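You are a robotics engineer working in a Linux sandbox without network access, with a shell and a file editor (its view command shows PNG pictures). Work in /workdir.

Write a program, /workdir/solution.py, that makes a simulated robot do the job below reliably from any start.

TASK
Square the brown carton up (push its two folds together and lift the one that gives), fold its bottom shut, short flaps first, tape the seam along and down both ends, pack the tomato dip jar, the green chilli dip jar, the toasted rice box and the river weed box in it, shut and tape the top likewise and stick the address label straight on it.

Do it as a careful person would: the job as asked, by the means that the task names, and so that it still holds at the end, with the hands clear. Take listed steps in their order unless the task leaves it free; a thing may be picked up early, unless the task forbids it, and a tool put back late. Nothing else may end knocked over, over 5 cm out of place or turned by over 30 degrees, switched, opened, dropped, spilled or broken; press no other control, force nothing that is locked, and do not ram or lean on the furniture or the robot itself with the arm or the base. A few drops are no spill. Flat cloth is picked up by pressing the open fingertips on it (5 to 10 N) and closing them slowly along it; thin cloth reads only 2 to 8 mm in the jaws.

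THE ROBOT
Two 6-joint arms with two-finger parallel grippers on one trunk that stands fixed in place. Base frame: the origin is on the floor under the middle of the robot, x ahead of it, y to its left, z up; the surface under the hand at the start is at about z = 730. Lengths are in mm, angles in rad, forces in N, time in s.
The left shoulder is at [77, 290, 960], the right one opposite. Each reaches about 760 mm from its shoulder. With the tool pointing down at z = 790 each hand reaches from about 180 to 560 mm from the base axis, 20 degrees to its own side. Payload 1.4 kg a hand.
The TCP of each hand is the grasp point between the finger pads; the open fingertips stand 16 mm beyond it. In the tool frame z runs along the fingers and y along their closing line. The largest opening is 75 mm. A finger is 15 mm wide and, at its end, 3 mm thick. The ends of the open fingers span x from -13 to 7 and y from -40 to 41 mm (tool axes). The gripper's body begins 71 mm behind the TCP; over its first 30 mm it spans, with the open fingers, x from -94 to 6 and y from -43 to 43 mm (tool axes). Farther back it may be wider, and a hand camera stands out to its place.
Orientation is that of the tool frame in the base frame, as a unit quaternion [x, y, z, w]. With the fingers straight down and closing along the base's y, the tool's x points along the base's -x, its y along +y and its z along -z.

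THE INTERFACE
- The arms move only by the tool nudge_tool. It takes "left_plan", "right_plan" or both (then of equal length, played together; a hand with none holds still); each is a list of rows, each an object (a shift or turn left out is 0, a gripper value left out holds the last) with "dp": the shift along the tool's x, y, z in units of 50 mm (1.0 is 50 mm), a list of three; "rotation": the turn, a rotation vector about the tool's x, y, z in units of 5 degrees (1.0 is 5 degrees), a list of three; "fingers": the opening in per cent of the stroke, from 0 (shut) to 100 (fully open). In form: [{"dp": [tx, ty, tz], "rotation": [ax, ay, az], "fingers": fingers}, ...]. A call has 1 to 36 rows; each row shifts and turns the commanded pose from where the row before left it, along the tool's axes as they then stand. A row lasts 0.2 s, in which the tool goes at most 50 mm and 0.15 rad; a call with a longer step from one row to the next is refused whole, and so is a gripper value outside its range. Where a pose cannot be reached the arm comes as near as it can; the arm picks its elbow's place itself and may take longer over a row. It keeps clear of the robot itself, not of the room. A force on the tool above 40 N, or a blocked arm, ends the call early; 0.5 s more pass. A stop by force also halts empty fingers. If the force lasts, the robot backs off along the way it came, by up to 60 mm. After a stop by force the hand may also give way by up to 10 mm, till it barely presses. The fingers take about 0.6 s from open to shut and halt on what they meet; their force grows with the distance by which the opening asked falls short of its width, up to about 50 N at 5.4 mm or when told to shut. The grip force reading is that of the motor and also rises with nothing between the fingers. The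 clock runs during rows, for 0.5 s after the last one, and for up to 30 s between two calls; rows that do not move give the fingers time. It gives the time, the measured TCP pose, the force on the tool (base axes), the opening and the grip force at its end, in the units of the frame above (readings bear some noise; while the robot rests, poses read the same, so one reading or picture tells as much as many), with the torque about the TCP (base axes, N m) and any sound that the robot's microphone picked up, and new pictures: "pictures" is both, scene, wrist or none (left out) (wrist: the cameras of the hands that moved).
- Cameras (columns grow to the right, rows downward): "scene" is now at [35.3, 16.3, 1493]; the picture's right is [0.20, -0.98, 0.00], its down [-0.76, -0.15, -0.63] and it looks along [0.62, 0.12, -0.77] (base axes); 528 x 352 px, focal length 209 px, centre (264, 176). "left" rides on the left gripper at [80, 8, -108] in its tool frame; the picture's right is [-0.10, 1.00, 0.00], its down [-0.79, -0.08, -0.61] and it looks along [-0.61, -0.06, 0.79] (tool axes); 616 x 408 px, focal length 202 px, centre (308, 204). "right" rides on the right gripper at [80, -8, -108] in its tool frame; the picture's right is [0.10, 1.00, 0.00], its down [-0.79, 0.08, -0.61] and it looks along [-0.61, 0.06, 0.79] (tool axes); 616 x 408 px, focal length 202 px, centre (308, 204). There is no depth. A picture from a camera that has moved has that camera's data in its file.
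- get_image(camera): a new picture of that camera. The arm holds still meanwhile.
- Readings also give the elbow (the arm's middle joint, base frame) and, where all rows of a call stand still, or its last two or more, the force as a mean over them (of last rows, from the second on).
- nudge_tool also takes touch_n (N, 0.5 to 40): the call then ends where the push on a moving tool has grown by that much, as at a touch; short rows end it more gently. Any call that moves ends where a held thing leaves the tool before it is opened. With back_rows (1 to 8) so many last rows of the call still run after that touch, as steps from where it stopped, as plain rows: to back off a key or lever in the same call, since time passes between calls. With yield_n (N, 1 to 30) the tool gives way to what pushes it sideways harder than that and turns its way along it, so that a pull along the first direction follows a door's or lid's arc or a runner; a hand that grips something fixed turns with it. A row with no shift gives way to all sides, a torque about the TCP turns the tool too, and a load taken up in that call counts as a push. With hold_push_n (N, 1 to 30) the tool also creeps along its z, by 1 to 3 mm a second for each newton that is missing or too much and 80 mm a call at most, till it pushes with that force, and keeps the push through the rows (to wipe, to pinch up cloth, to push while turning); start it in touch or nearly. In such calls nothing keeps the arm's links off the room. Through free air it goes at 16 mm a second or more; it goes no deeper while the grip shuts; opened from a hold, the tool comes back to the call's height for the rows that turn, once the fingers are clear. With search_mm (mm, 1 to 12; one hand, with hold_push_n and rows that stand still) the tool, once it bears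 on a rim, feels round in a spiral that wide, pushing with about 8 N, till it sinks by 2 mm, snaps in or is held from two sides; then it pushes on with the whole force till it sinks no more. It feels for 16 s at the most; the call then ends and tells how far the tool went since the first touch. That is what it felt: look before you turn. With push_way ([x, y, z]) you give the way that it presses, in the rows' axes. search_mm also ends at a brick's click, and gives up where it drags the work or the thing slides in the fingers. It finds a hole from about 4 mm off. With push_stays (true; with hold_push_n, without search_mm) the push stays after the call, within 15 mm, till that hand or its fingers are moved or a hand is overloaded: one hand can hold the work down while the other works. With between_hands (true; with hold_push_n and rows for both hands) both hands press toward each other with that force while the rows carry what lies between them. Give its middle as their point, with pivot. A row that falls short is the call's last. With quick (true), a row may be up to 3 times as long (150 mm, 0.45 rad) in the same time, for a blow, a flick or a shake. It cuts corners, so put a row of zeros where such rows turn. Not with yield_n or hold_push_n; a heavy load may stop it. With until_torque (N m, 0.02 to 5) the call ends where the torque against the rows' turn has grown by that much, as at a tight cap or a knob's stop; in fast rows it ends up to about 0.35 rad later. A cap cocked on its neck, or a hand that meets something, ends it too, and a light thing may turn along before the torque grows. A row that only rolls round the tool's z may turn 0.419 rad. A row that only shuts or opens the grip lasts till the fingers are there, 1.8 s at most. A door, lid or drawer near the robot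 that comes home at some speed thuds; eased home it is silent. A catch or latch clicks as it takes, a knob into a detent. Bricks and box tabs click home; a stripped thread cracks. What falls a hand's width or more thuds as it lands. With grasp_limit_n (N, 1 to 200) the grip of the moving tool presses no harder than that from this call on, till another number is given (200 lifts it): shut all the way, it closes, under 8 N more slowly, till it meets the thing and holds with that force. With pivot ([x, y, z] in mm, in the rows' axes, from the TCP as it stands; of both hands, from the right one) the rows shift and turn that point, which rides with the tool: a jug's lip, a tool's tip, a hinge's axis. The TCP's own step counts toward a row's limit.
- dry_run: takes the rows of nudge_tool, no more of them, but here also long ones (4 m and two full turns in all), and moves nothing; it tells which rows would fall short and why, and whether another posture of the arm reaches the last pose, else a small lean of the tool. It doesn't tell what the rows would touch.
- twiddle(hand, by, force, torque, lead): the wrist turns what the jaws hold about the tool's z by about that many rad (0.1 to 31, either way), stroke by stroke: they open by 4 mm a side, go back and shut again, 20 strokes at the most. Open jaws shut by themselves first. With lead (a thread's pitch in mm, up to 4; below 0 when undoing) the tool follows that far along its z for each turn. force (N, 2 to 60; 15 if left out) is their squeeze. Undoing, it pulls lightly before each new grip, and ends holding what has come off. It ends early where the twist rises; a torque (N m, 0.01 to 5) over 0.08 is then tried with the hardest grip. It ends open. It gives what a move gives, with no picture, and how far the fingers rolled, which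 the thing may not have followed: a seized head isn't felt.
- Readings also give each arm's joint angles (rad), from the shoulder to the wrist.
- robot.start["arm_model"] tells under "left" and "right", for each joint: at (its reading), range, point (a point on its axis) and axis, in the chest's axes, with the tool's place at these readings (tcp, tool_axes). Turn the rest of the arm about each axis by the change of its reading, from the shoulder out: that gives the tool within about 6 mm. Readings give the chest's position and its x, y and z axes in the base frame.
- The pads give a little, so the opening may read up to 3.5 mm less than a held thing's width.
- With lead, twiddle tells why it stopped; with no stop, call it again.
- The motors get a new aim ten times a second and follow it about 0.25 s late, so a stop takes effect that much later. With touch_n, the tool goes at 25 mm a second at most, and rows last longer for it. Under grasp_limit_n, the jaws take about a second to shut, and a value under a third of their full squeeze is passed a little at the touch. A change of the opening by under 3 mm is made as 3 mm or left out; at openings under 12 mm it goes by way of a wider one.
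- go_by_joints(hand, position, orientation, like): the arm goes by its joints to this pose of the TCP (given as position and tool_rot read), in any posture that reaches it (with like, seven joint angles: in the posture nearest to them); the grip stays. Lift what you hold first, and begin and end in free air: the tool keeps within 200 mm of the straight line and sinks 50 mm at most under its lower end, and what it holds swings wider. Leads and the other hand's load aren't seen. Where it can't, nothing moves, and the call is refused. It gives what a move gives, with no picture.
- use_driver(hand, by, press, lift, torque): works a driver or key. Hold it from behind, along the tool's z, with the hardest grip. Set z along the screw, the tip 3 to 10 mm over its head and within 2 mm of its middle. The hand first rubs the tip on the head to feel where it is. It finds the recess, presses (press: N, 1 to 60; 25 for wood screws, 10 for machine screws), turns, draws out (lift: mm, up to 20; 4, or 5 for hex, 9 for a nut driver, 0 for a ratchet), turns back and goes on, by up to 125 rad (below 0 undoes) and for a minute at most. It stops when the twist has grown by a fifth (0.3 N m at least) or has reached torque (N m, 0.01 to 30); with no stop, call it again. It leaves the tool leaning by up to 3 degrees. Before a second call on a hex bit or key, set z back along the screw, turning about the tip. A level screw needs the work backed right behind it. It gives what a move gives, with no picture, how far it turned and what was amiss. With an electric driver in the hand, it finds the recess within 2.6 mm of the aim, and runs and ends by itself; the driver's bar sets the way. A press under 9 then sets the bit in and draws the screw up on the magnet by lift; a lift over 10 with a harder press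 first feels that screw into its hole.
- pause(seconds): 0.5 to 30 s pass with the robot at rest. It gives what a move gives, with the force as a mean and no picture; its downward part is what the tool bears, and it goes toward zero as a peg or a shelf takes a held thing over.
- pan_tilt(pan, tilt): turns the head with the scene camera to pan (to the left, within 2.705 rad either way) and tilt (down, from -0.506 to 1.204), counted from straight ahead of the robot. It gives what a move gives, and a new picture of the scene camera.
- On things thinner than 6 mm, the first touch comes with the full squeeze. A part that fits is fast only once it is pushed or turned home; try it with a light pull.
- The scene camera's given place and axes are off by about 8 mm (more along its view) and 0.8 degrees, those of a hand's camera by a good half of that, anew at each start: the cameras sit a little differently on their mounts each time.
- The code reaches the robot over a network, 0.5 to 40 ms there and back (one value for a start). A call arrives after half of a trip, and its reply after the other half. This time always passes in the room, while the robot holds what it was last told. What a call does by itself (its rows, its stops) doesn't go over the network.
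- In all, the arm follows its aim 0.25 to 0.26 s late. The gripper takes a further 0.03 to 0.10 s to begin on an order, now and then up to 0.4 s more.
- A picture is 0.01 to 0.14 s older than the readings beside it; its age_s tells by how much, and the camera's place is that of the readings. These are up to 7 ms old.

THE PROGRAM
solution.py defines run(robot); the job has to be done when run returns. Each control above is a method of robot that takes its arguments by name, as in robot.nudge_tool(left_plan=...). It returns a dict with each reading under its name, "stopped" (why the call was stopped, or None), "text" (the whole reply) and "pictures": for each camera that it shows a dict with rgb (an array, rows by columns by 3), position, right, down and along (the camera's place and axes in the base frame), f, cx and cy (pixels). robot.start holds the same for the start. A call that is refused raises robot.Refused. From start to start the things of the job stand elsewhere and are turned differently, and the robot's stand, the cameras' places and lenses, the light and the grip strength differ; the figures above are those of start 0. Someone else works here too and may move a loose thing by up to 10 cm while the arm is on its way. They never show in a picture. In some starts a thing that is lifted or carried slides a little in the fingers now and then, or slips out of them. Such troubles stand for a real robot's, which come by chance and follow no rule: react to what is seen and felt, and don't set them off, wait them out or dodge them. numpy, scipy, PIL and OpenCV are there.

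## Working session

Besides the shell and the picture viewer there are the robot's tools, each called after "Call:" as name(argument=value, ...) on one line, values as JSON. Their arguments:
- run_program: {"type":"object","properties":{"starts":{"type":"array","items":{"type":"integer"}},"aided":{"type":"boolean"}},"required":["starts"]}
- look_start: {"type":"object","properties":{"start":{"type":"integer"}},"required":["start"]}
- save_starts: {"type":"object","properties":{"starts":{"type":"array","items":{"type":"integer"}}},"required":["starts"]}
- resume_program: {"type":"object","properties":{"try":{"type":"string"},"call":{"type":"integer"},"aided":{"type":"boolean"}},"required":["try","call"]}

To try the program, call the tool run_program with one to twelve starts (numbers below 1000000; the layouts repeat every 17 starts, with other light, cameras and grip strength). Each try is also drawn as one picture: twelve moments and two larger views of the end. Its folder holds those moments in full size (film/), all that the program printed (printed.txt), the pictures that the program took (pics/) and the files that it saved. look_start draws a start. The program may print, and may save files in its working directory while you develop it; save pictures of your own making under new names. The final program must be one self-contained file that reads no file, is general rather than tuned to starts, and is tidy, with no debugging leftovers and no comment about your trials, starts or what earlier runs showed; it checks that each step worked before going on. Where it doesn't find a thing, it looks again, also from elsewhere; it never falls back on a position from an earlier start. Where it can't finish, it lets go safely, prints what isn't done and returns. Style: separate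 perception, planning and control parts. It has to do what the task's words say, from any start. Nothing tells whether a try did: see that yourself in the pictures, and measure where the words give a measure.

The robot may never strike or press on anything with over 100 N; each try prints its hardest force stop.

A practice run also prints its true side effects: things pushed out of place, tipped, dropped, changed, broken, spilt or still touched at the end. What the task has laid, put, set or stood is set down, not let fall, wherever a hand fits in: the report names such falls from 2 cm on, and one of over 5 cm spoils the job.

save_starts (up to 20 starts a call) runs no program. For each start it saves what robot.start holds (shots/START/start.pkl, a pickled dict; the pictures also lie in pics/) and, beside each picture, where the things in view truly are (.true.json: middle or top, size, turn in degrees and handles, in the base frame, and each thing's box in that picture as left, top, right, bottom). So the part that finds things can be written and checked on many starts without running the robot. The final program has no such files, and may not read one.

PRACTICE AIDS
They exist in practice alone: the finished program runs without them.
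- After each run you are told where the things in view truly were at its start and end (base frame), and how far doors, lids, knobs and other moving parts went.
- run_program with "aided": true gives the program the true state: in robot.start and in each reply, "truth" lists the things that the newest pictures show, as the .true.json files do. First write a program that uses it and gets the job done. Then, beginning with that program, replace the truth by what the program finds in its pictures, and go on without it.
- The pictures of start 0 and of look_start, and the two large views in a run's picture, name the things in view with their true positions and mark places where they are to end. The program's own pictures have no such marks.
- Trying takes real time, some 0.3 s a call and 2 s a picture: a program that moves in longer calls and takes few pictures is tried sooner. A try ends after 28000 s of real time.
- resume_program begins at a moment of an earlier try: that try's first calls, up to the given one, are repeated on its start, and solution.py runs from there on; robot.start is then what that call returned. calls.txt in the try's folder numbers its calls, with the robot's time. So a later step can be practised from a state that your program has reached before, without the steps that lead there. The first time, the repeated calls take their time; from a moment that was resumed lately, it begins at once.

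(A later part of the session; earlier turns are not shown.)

```bash
cd /workdir && ls && wc -l src/*.py && cat x.py
```

```text
__pycache__
chk.py
cnt.sh
crop.py
devh.py
fake.py
forces.py
last.sh
lg.sh
lib.py
lp.sh
lr.sh
maps.py
mk.sh
mkall.sh
mkworlds.py
mont.py
old
pics
runs
shots
solution.py
src
start0
sub.py
summ.py
t.py
t2.py
t_flaps.py
things.pkl
view.py
views.pkl
worlds.pkl
wp.py
x.py
x_fold.py
   628 src/10_geometry.py
   348 src/20_perception.py
   147 src/25_finding.py
   227 src/30_planning.py
   454 src/35_plans.py
    98 src/36_closing.py
   140 src/37_taping.py
    56 src/38_packing.py
    33 src/39_label.py
   262 src/40_control.py
   136 src/45_eyes.py
   172 src/50_hands.py
   322 src/60_job.py
   150 src/62_closing.py
   115 src/63_taping.py
    40 src/64_packing.py
    71 src/65_label.py
    72 src/70_run.py
  3471 total
TRIES=4
```

```bash
cd /workdir && grep -nE '>>|STOP|==|!!|plan|find|low way' runs/123_start36/log.txt | cut -c1-230 | tail -60
```

```text
674:[726] find ['left'] toaste [520. 186. 730.] yaw -126 | moved [-8.  4. -0.] | TRUE [([527.0, 180.0, 750.0], 53.0, 0)]
684:[735] low way 2157 1.6s [522 185  71] [522 185  89] [480 152  95] [417 101  95] [395  84  78] [380  72  66]
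692:[744] find ['left'] toaste [382.  72. 730.] yaw -128 | moved [ 4. -0.  0.] | TRUE [([387.0, 70.0, 750.0], 51.0, 0)]
693:[744] plan packing 0.0s Hold(right <[-0. -6. 39.] x[  0. 100.   5.] z[   0.    5. -100.]> 75) <[ 0. 44.  5.] x[-0. 98. 21.] z[  0. -21.  98.]>
696:[747] find ['right'] toaste [386.  73. 730.] yaw -128 | moved [4. 1. 0.] | TRUE [([387.0, 70.0, 750.0], 51.0, 0)]
704:[754] low way 330 0.5s [382  75  71] [382  75  89] [394  48 163] [412   8 267] [459 -60 249] [ 491 -106  237]
709:[761] plan check_grip 0.0s True
710:[763] find ['right'] carton [ 483. -131.  776.] yaw -50 Y[  0.  -1. 100.] sh 90 Fb=90 Rb=90 Rt=-3 Bb=90 Lb=90 | moved [ 1. -2. -0.] | TRUE carton [ 485. -130.  780.] yaw -49 Y[  0.   0. 100.] sh 90 Fb=90 Lb=90
726:[779] find ['right'] toaste [ 513. -107.  737.] yaw 40 | moved [-3. -5.  0.] | TRUE [([514.0, -107.0, 757.0], -140.0, 0)]
727:[779] == rice
728:[779] plan packing 0.0s None
729:[779] plan staging 1.1s Hold(left <[ 0.  0. 31.] x[  -0. -100.    0.] z[   0.    0. -100.]> 75) <[315.  51. 730.] x[ 70. -72.  -0.] z[ -0.  -0. 100.]>
732:[782] find ['left'] river  [420. 162. 730.] yaw -47 | moved [-6. -1.  0.] | TRUE [([426.0, 161.0, 747.0], -47.0, 0)]
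741:[790] low way 2247 0.1s [417 147  58] [414 100  58] [373  71  58] [313  51  58] [313  51  58]
748:[798] find ['left'] river  [317.  50. 730.] yaw -46 | moved [ 2. -1.  0.] | TRUE [([322.0, 51.0, 747.0], -46.0, 0)]
749:[798] plan packing 0.0s Hold(right <[ 0.  6. 34.] x[  -0. -100.    5.] z[  -0.   -5. -100.]> 75) <[  0. -17.   0.] x[   0. -100.    0.] z[  0.   0. 100.]>
752:[802] find ['right'] river  [320.  55. 730.] yaw -45 | moved [3. 5. 0.] | TRUE [([322.0, 51.0, 747.0], -46.0, 0)]
762:[811] low way 1116 1.1s [325  60  64] [325  60  74] [315  26 134] [299 -25 219] [394 -95 226] [ 457 -142  231]
766:[817] plan check_grip 0.0s True
767:[819] find ['right'] carton [ 485. -131.  777.] yaw -49 Y[ -0.  -1. 100.] sh 90 Fb=90 Rb=90 Rt=-4 Bb=90 Lb=90 | moved [ 2. -1.  0.] | TRUE carton [ 486. -131.  780.] yaw -49 Y[  0.  -0. 100.] sh 90 Bb=90 Lb=90
783:[836] find ['right'] river  [ 476. -143.  737.] yaw -139 | moved [ 4. -0. -0.] | TRUE [([476.0, -142.0, 755.0], -139.0, 0)]
784:[836] == weed
785:[836] plan crease 0.0s <<run_path>.Arm object at 0x7f562312d590> Touch([ 0.  75.  -1.8] z[   0.    0. -100.] x[ 57. -82.   0.])
787:[839] find ['right'] carton [ 489. -136.  777.] yaw -48 Y[  1.  -1. 100.] sh 90 Fb=90 Rb=90 Rt=-4 Bb=90 Lb=90 | moved [ 4. -4.  0.] | TRUE carton [ 490. -138.  780.] yaw -49 Y[ -0.   0. 100.] sh 90 Fb=90 Rb=90 Bb=90 Lb=90
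797:[850] find ['right'] carton [ 489. -136.  778.] yaw -48 Y[  1.  -1. 100.] sh 90 Fb=90 Rb=90 Rt=-4 Bb=90 Lb=90 Lt=51 | moved [-1. -1.  2.] | TRUE carton [ 491. -138.  780.] yaw -49 Y[ -0.  -0. 100.] sh 90 Fb=90 Bb=90 Lb=90 Lt=5
798:[850] plan crease 0.0s <<run_path>.Arm object at 0x7f562312d590> Touch([-0.  75.  -1.8] z[ 19.  14. -97.] x[-64.  77.  -2.])
800:[854] find ['right'] carton [ 488. -137.  778.] yaw -48 Y[  0.  -1. 100.] sh 90 Fb=90 Rb=90 Bb=90 Lb=90 Lt=51 | moved [-1. -1. -0.] | TRUE carton [ 490. -138.  780.] yaw -49 Y[ -0.  -0. 100.] sh 90 Fb=90 Rb=90 Bb=90 Lt=50
808:[863] find ['right'] carton [ 487. -138.  778.] yaw -48 Y[  0.  -0. 100.] sh 90 Fb=90 Rb=90 Rt=51 Bb=90 Lb=90 Lt=51 | moved [-1. -1.  0.] | TRUE carton [ 490. -138.  780.] yaw -49 Y[ -0.  -0. 100.] sh 90 Fb=90 Rb=90 Rt=49 Bb=9
809:[863] plan flap_turn 0.0s Hold(left <[-91.  47.   0.] x[-42. -91.   0.] z[ 91. -42.   0.]> 30)
812:[868] find ['left'] carton [ 488. -135.  778.] yaw -48 Y[  1.  -1. 100.] sh 90 Fb=90 Rb=90 Rt=50 Bb=90 Lb=90 Lt=49 | moved [ 1.  4. -0.] | TRUE carton [ 490. -138.  780.] yaw -49 Y[ -0.  -0. 100.] sh 90 Fb=90 Rt=49 Bb=90 Lb=90
818:[873] plan fold 0.4s Fold(right -52.0 z[ 33.  37. -87.] x[ 51. -85. -17.])
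820:[876] find ['right'] carton [ 488. -138.  779.] yaw -48 Y[  1.  -0. 100.] sh 90 Fb=90 Rb=90 Rt=50 Bb=90 Lb=90 Lt=51 | moved [-0. -3.  1.] | TRUE carton [ 490. -138.  780.] yaw -49 Y[ -0.  -0. 100.] sh 90 Rb=90 Rt=49 Lt=50
833:[888] plan fold 0.3s Fold(left -30.0 z[ -1.  37. -93.] x[-64. -72. -28.])
835:[892] find ['right'] carton [ 489. -135.  780.] yaw -49 Y[  1.  -1. 100.] sh 90 Fb=90 Rb=90 Rt=89 Bb=90 Lb=90 Lt=51 | moved [-4.  3.  1.] | TRUE carton [ 490. -138.  780.] yaw -49 Y[ -0.  -0. 100.] sh 90 Rb=90 Rt=85 Lt=50
851:[908] plan crease 0.1s <<run_path>.Arm object at 0x7f562312d590> Touch([30.  75.  -1.8] z[ 45. -35. -82.] x[-65. -76.  -3.])
854:[912] find ['right'] carton [ 489. -141.  778.] yaw -50 Y[  1.   1. 100.] sh 90 Fb=90 Ft=34 Rb=90 Rt=87 Bb=90 Lb=90 Lt=81 | moved [ 0. -6. -1.] | TRUE carton [ 489. -141.  780.] yaw -50 Y[ -0.  -0. 100.] sh 90 Fb=90 Ft=33 Rb=9
863:[922] find ['right'] carton [ 486. -142.  779.] yaw -50 Y[ -0.  -1. 100.] sh 90 Fb=90 Ft=47 Rb=90 Rt=87 Bb=90 Bt=6 Lb=90 Lt=80 | moved [-3. -1.  1.] | TRUE carton [ 489. -141.  780.] yaw -50 Y[ -0.  -0. 100.] sh 90 Ft=48 Rb=90
864:[922] plan crease 0.4s <<run_path>.Arm object at 0x7f5623bdfcb0> Touch([-0.  75.  -1.8] z[ 30. -40. -87.] x[80. 60. -0.])
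867:[927] find ['left'] carton [ 489. -138.  779.] yaw -50 Y[  0.   0. 100.] sh 90 Fb=90 Ft=48 Rb=90 Rt=87 Bb=90 Lb=90 Lt=75 | moved [ 3.  4. -0.] | TRUE carton [ 489. -141.  780.] yaw -50 Y[ -0.  -0. 100.] sh 90 Fb=90 Ft=48 Rb=90
877:[938] find ['left'] carton [ 488. -138.  779.] yaw -50 Y[ -0.  -1. 100.] sh 90 Fb=90 Ft=47 Rb=90 Rt=87 Bb=90 Bt=49 Lb=90 Lt=79 | moved [-1. -0.  1.] | TRUE carton [ 488. -141.  780.] yaw -50 Y[ -0.  -0. 100.] sh 90 Ft=48 Rb=90
878:[938] == fold2
879:[938] plan stroke 0.0s Stroke(Hold(right <[-62. -16.  27.] x[90. -0. 44.] z[ 44.  -0. -90.]> 55) 58.0)
882:[942] find ['right'] tape g [ 304. -359.  730.] yaw 60 | moved [0. 0. 0.] | TRUE [([309.0, -359.0, 759.0], 60.0, 0)]
889:[948] low way 341 1.8s None
890:[948] !! tape2 Trouble('no free way for the arm was found') tape:3212 go:2560 route:1225 route_with:1255 grow_trees:1294
894:[951] low way 2076 0.2s [ 288 -420   58]
904:[963] plan stroke 0.1s Stroke(Hold(right <[-62. -16.  27.] x[90. -0. 44.] z[ 44.  -0. -90.]> 55) 58.0)
906:[965] find ['right'] tape g [ 304. -357.  730.] yaw 60 | moved [0. 2. 0.] | TRUE [([310.0, -357.0, 759.0], 60.0, 0)]
915:[973] low way 327 1.7s None
916:[973] !! tape2 Trouble('no free way for the arm was found') tape:3212 go:2560 route:1225 route_with:1255 grow_trees:1294
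920:[976] low way 2057 0.3s [ 291 -410   63] [ 291 -410   63] [ 289 -413   61] [ 287 -416   58] [ 286 -418   57]
932:[990] plan stroke 0.1s Stroke(Hold(right <[-62. -16.  27.] x[90. -0. 44.] z[ 44.  -0. -90.]> 55) 58.0)
934:[992] find ['right'] tape g [ 308. -352.  730.] yaw 59 | moved [4. 4. 0.] | TRUE [([314.0, -352.0, 759.0], 58.0, 0)]
942:[999] low way 338 1.8s None
943:[999] !! tape2 Trouble('no free way for the arm was found') tape:3212 go:2560 route:1225 route_with:1255 grow_trees:1294
947:[1002] low way 2038 0.3s [ 290 -415   56]
957:[1014] plan stroke 0.0s Stroke(Hold(right <[-62. -16.  27.] x[90. -0. 44.] z[ 44.  -0. -90.]> 55) 58.0)
959:[1016] find ['right'] tape g [ 311. -353.  730.] yaw 58 | moved [ 3. -1.  0.] | TRUE [([316.0, -353.0, 759.0], 58.0, 0)]
968:[1024] low way 336 1.9s None
969:[1024] !! tape2 Trouble('no free way for the arm was found') tape:3212 go:2560 route:1225 route_with:1255 grow_trees:1294
```

```bash
cd /workdir && grep -nE '>>|STOP|==|!!|plan|find|low way' runs/123_start45/log.txt | cut -c1-260 | head -70
```

```text
27:[54] plan work_place 0.0s <[ 485. -130.  730.] x[ 64. -77.   0.] z[  0.   0. 100.]>
28:[54] == survey
29:[55] find [] carton [398. -64. 811.] yaw -88 Y[100.   4.   0.] sh 2  | moved [ 3. -0. -0.] | TRUE None
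30:[55] plan fold_pitches 0.0s None
31:[55] plan squaring_place 1.5s <[ 425. -115.  730.] x[   0. -100.    0.] z[  0.   0. 100.]> 1.0
32:[56] plan move_away 0.7s Hold(left <[ 0.  0. 62.] x[-50. -87.   0.] z[   0.    0. -100.]> 75) <[358. 167. 730.] x[100.   5.   0.] z[ -0.  -0. 100.]>
35:[59] find ['left'] tomato [492.  76. 730.] yaw 3 | moved [ 1.  1. -0.] | TRUE [([496.0, 73.0, 763.0], 179.0, 0)]
43:[66] low way 1897 2.5s [482 101  92] [454 173  92] [409 185  92] [357 168  92]
50:[74] find ['left'] tomato [360. 167. 730.] yaw 2 | moved [ 2. -0.  0.] | TRUE [([365.0, 165.0, 763.0], 179.0, 0)]
51:[74] plan move_away 0.7s Hold(right <[ 0.  0. 62.] x[-22. -84. -50.] z[ 13.  48. -87.]> 75) <[ 617. -250.  730.] x[ 51. -86.   0.] z[ -0.   0. 100.]>
54:[77] find ['right'] green  [396. 103. 730.] yaw -0 | moved [2. 0. 0.] | TRUE [([398.0, 101.0, 763.0], 28.0, 0)]
64:[86] low way 1603 1.8s [405  94  93] [425  62  93] [489 -41 105] [ 575 -179  123] [ 602 -223  105] [ 620 -251   93]
73:[96] find ['right'] green  [ 610. -253.  730.] yaw -59 | moved [-7. -2. -0.] | TRUE [([616.0, -251.0, 763.0], -30.0, 0)]
74:[96] plan fold_pitches 0.0s None
75:[96] plan carton_drag 0.2s Touch([-105.  -40.    8.] z[   0.    0. -100.] x[-62. -78.   0.]) Touch([70. 40.  8.] z[   0.    0. -100.] x[ 40. -92.   0.])
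79:[102] find ['left', 'right'] carton [395. -64. 811.] yaw -87 Y[100.   4.  -0.] sh 2  | moved [-2.  0. -0.] | TRUE carton [400. -66. 809.] yaw -88 Y[100.   4.   0.] sh 2 
88:[113] find ['left', 'right'] carton [422. -42. 811.] yaw -88 Y[100.   4.  -0.] sh 2  | moved [-3. -2. -0.] | TRUE carton [427. -43. 809.] yaw -88 Y[100.   3.  -0.] sh 2 
89:[113] plan fold_pitches 0.0s 0.0 0.0
90:[113] plan fold_pitches 0.0s 0.0 0.0
91:[114] plan move_away 0.6s Hold(left <[ 0.  0. 62.] x[-100.    0.    0.] z[   0.    0. -100.]> 75) <[343. 167. 730.] x[100.   4.   0.] z[ -0.  -0. 100.]>
94:[119] find ['left'] tomato [360. 168. 730.] yaw 2 | moved [0. 1. 0.] | TRUE [([365.0, 165.0, 763.0], 179.0, 0)]
102:[126] low way 2278 0.1s [357 167  91] [347 167  91] [343 167  91]
109:[134] find ['left'] tomato [346. 166. 730.] yaw 3 | moved [ 2. -1. -0.] | TRUE [([351.0, 165.0, 763.0], 179.0, 0)]
110:[134] plan move_away 0.5s Hold(right <[ 0.  0. 62.] x[-84. -22. -50.] z[ 48.  13. -87.]> 75) <[ 484. -522.  730.] x[ 52. -86.  -0.] z[  0.   0. 100.]>
113:[137] find ['right'] green  [ 611. -250.  730.] yaw -59 | moved [ 1.  2. -0.] | TRUE [([616.0, -251.0, 763.0], -30.0, 0)]
121:[144] low way 1788 3.2s [ 611 -248   99] [ 611 -248  117] [ 571 -335  135] [ 509 -466  153] [ 494 -498  117] [ 484 -519   93]
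130:[154] find ['right'] green  [ 488. -520.  730.] yaw -59 | moved [ 4.  1. -0.] | TRUE [([492.0, -522.0, 763.0], -31.0, 0)]
131:[154] plan move_away 0.7s Hold(right <[ 0.  0. 36.] x[  0. 100.   0.] z[ 41.   0. -91.]> 75) <[ 348. -373.  730.] x[95. 33.  0.] z[  0.  -0. 100.]>
133:[156] find ['right'] toaste [ 638. -154.  730.] yaw 19 | moved [-1. -2. -0.] | TRUE [([643.0, -155.0, 750.0], -161.0, 0)]
143:[165] low way 1493 0.4s [ 616 -173   72] [ 542 -228   90] [ 451 -297   84] [ 350 -373   66] [ 350 -373   66] [ 350 -373   66]
151:[174] find ['right'] toaste [ 356. -372.  730.] yaw 18 | moved [8. 0. 0.] | TRUE [([359.0, -372.0, 750.0], -162.0, 0)]
152:[174] plan fold_pitches 0.0s 0.0 0.0
156:[180] find ['left', 'right'] carton [422. -42. 811.] yaw -88 Y[100.   3.  -0.] sh 2  | moved [-0. -0. -0.] | TRUE carton [427. -44. 809.] yaw -88 Y[100.   3.  -0.] sh 2 
180:[206] find ['left'] carton [422. -39. 813.] yaw -88 Y[100.   3.  -2.] sh 30 Ft=3 Lb=4 | moved [0. 0. 1.] | TRUE None
181:[206] plan fold_pitches 0.0s 0.0 0.0
184:[211] find ['left', 'right'] carton [423. -39. 813.] yaw -88 Y[100.   3.  -1.] sh 29 Ft=4 Lb=3 | moved [ 1. -0.  0.] | TRUE carton [426. -43. 809.] yaw -89 Y[100.   2.   0.] sh 31 
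189:[216]    STOP stopped in row 4 (left hand): the force on the tool passed its limit at 40 N (the readings are from after the stop); the commanded pose is now the measured one
191:[216] !! square Trouble('a move ended early: stopped in row 4 (left hand): the force on the tool passed its limit at 40 N (the readings are from after the stop); the  square_up:2855 overbend:2905 take_folds:2870 move_all:2544 move:2291 play:3543 play:2355
199:[227] plan fold_pitches 0.0s 0.0 0.0
202:[232] find ['left', 'right'] carton [423. -36. 812.] yaw -89 Y[100.   2.  -1.] sh 27 Ft=5 | moved [ 1. -1. -1.] | TRUE carton [426. -39. 809.] yaw -89 Y[100.   2.  -0.] sh 28 
221:[256] find ['left'] carton [422. -15. 810.] yaw -90 Y[100.  -1.   0.] sh 90 Rt=7 Lb=4 | moved [ 0.  6. -1.] | TRUE None
222:[256] == square
223:[257] !! up1 Trouble('no way was found to stand the carton up') set_up:2940 upend:2952 approach:2609 plan:2949 wrapped:3611 upend:1681 best_of:1345
229:[265] !! up1 Trouble('no way was found to stand the carton up') set_up:2940 upend:2952 approach:2609 plan:2949 wrapped:3611 upend:1681 best_of:1345
235:[273] !! up1 Trouble('no way was found to stand the carton up') set_up:2940 upend:2952 approach:2609 plan:2949 wrapped:3611 upend:1681 best_of:1345
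241:[281] !! up1 Trouble('no way was found to stand the carton up') set_up:2940 upend:2952 approach:2609 plan:2949 wrapped:3611 upend:1681 best_of:1345
```

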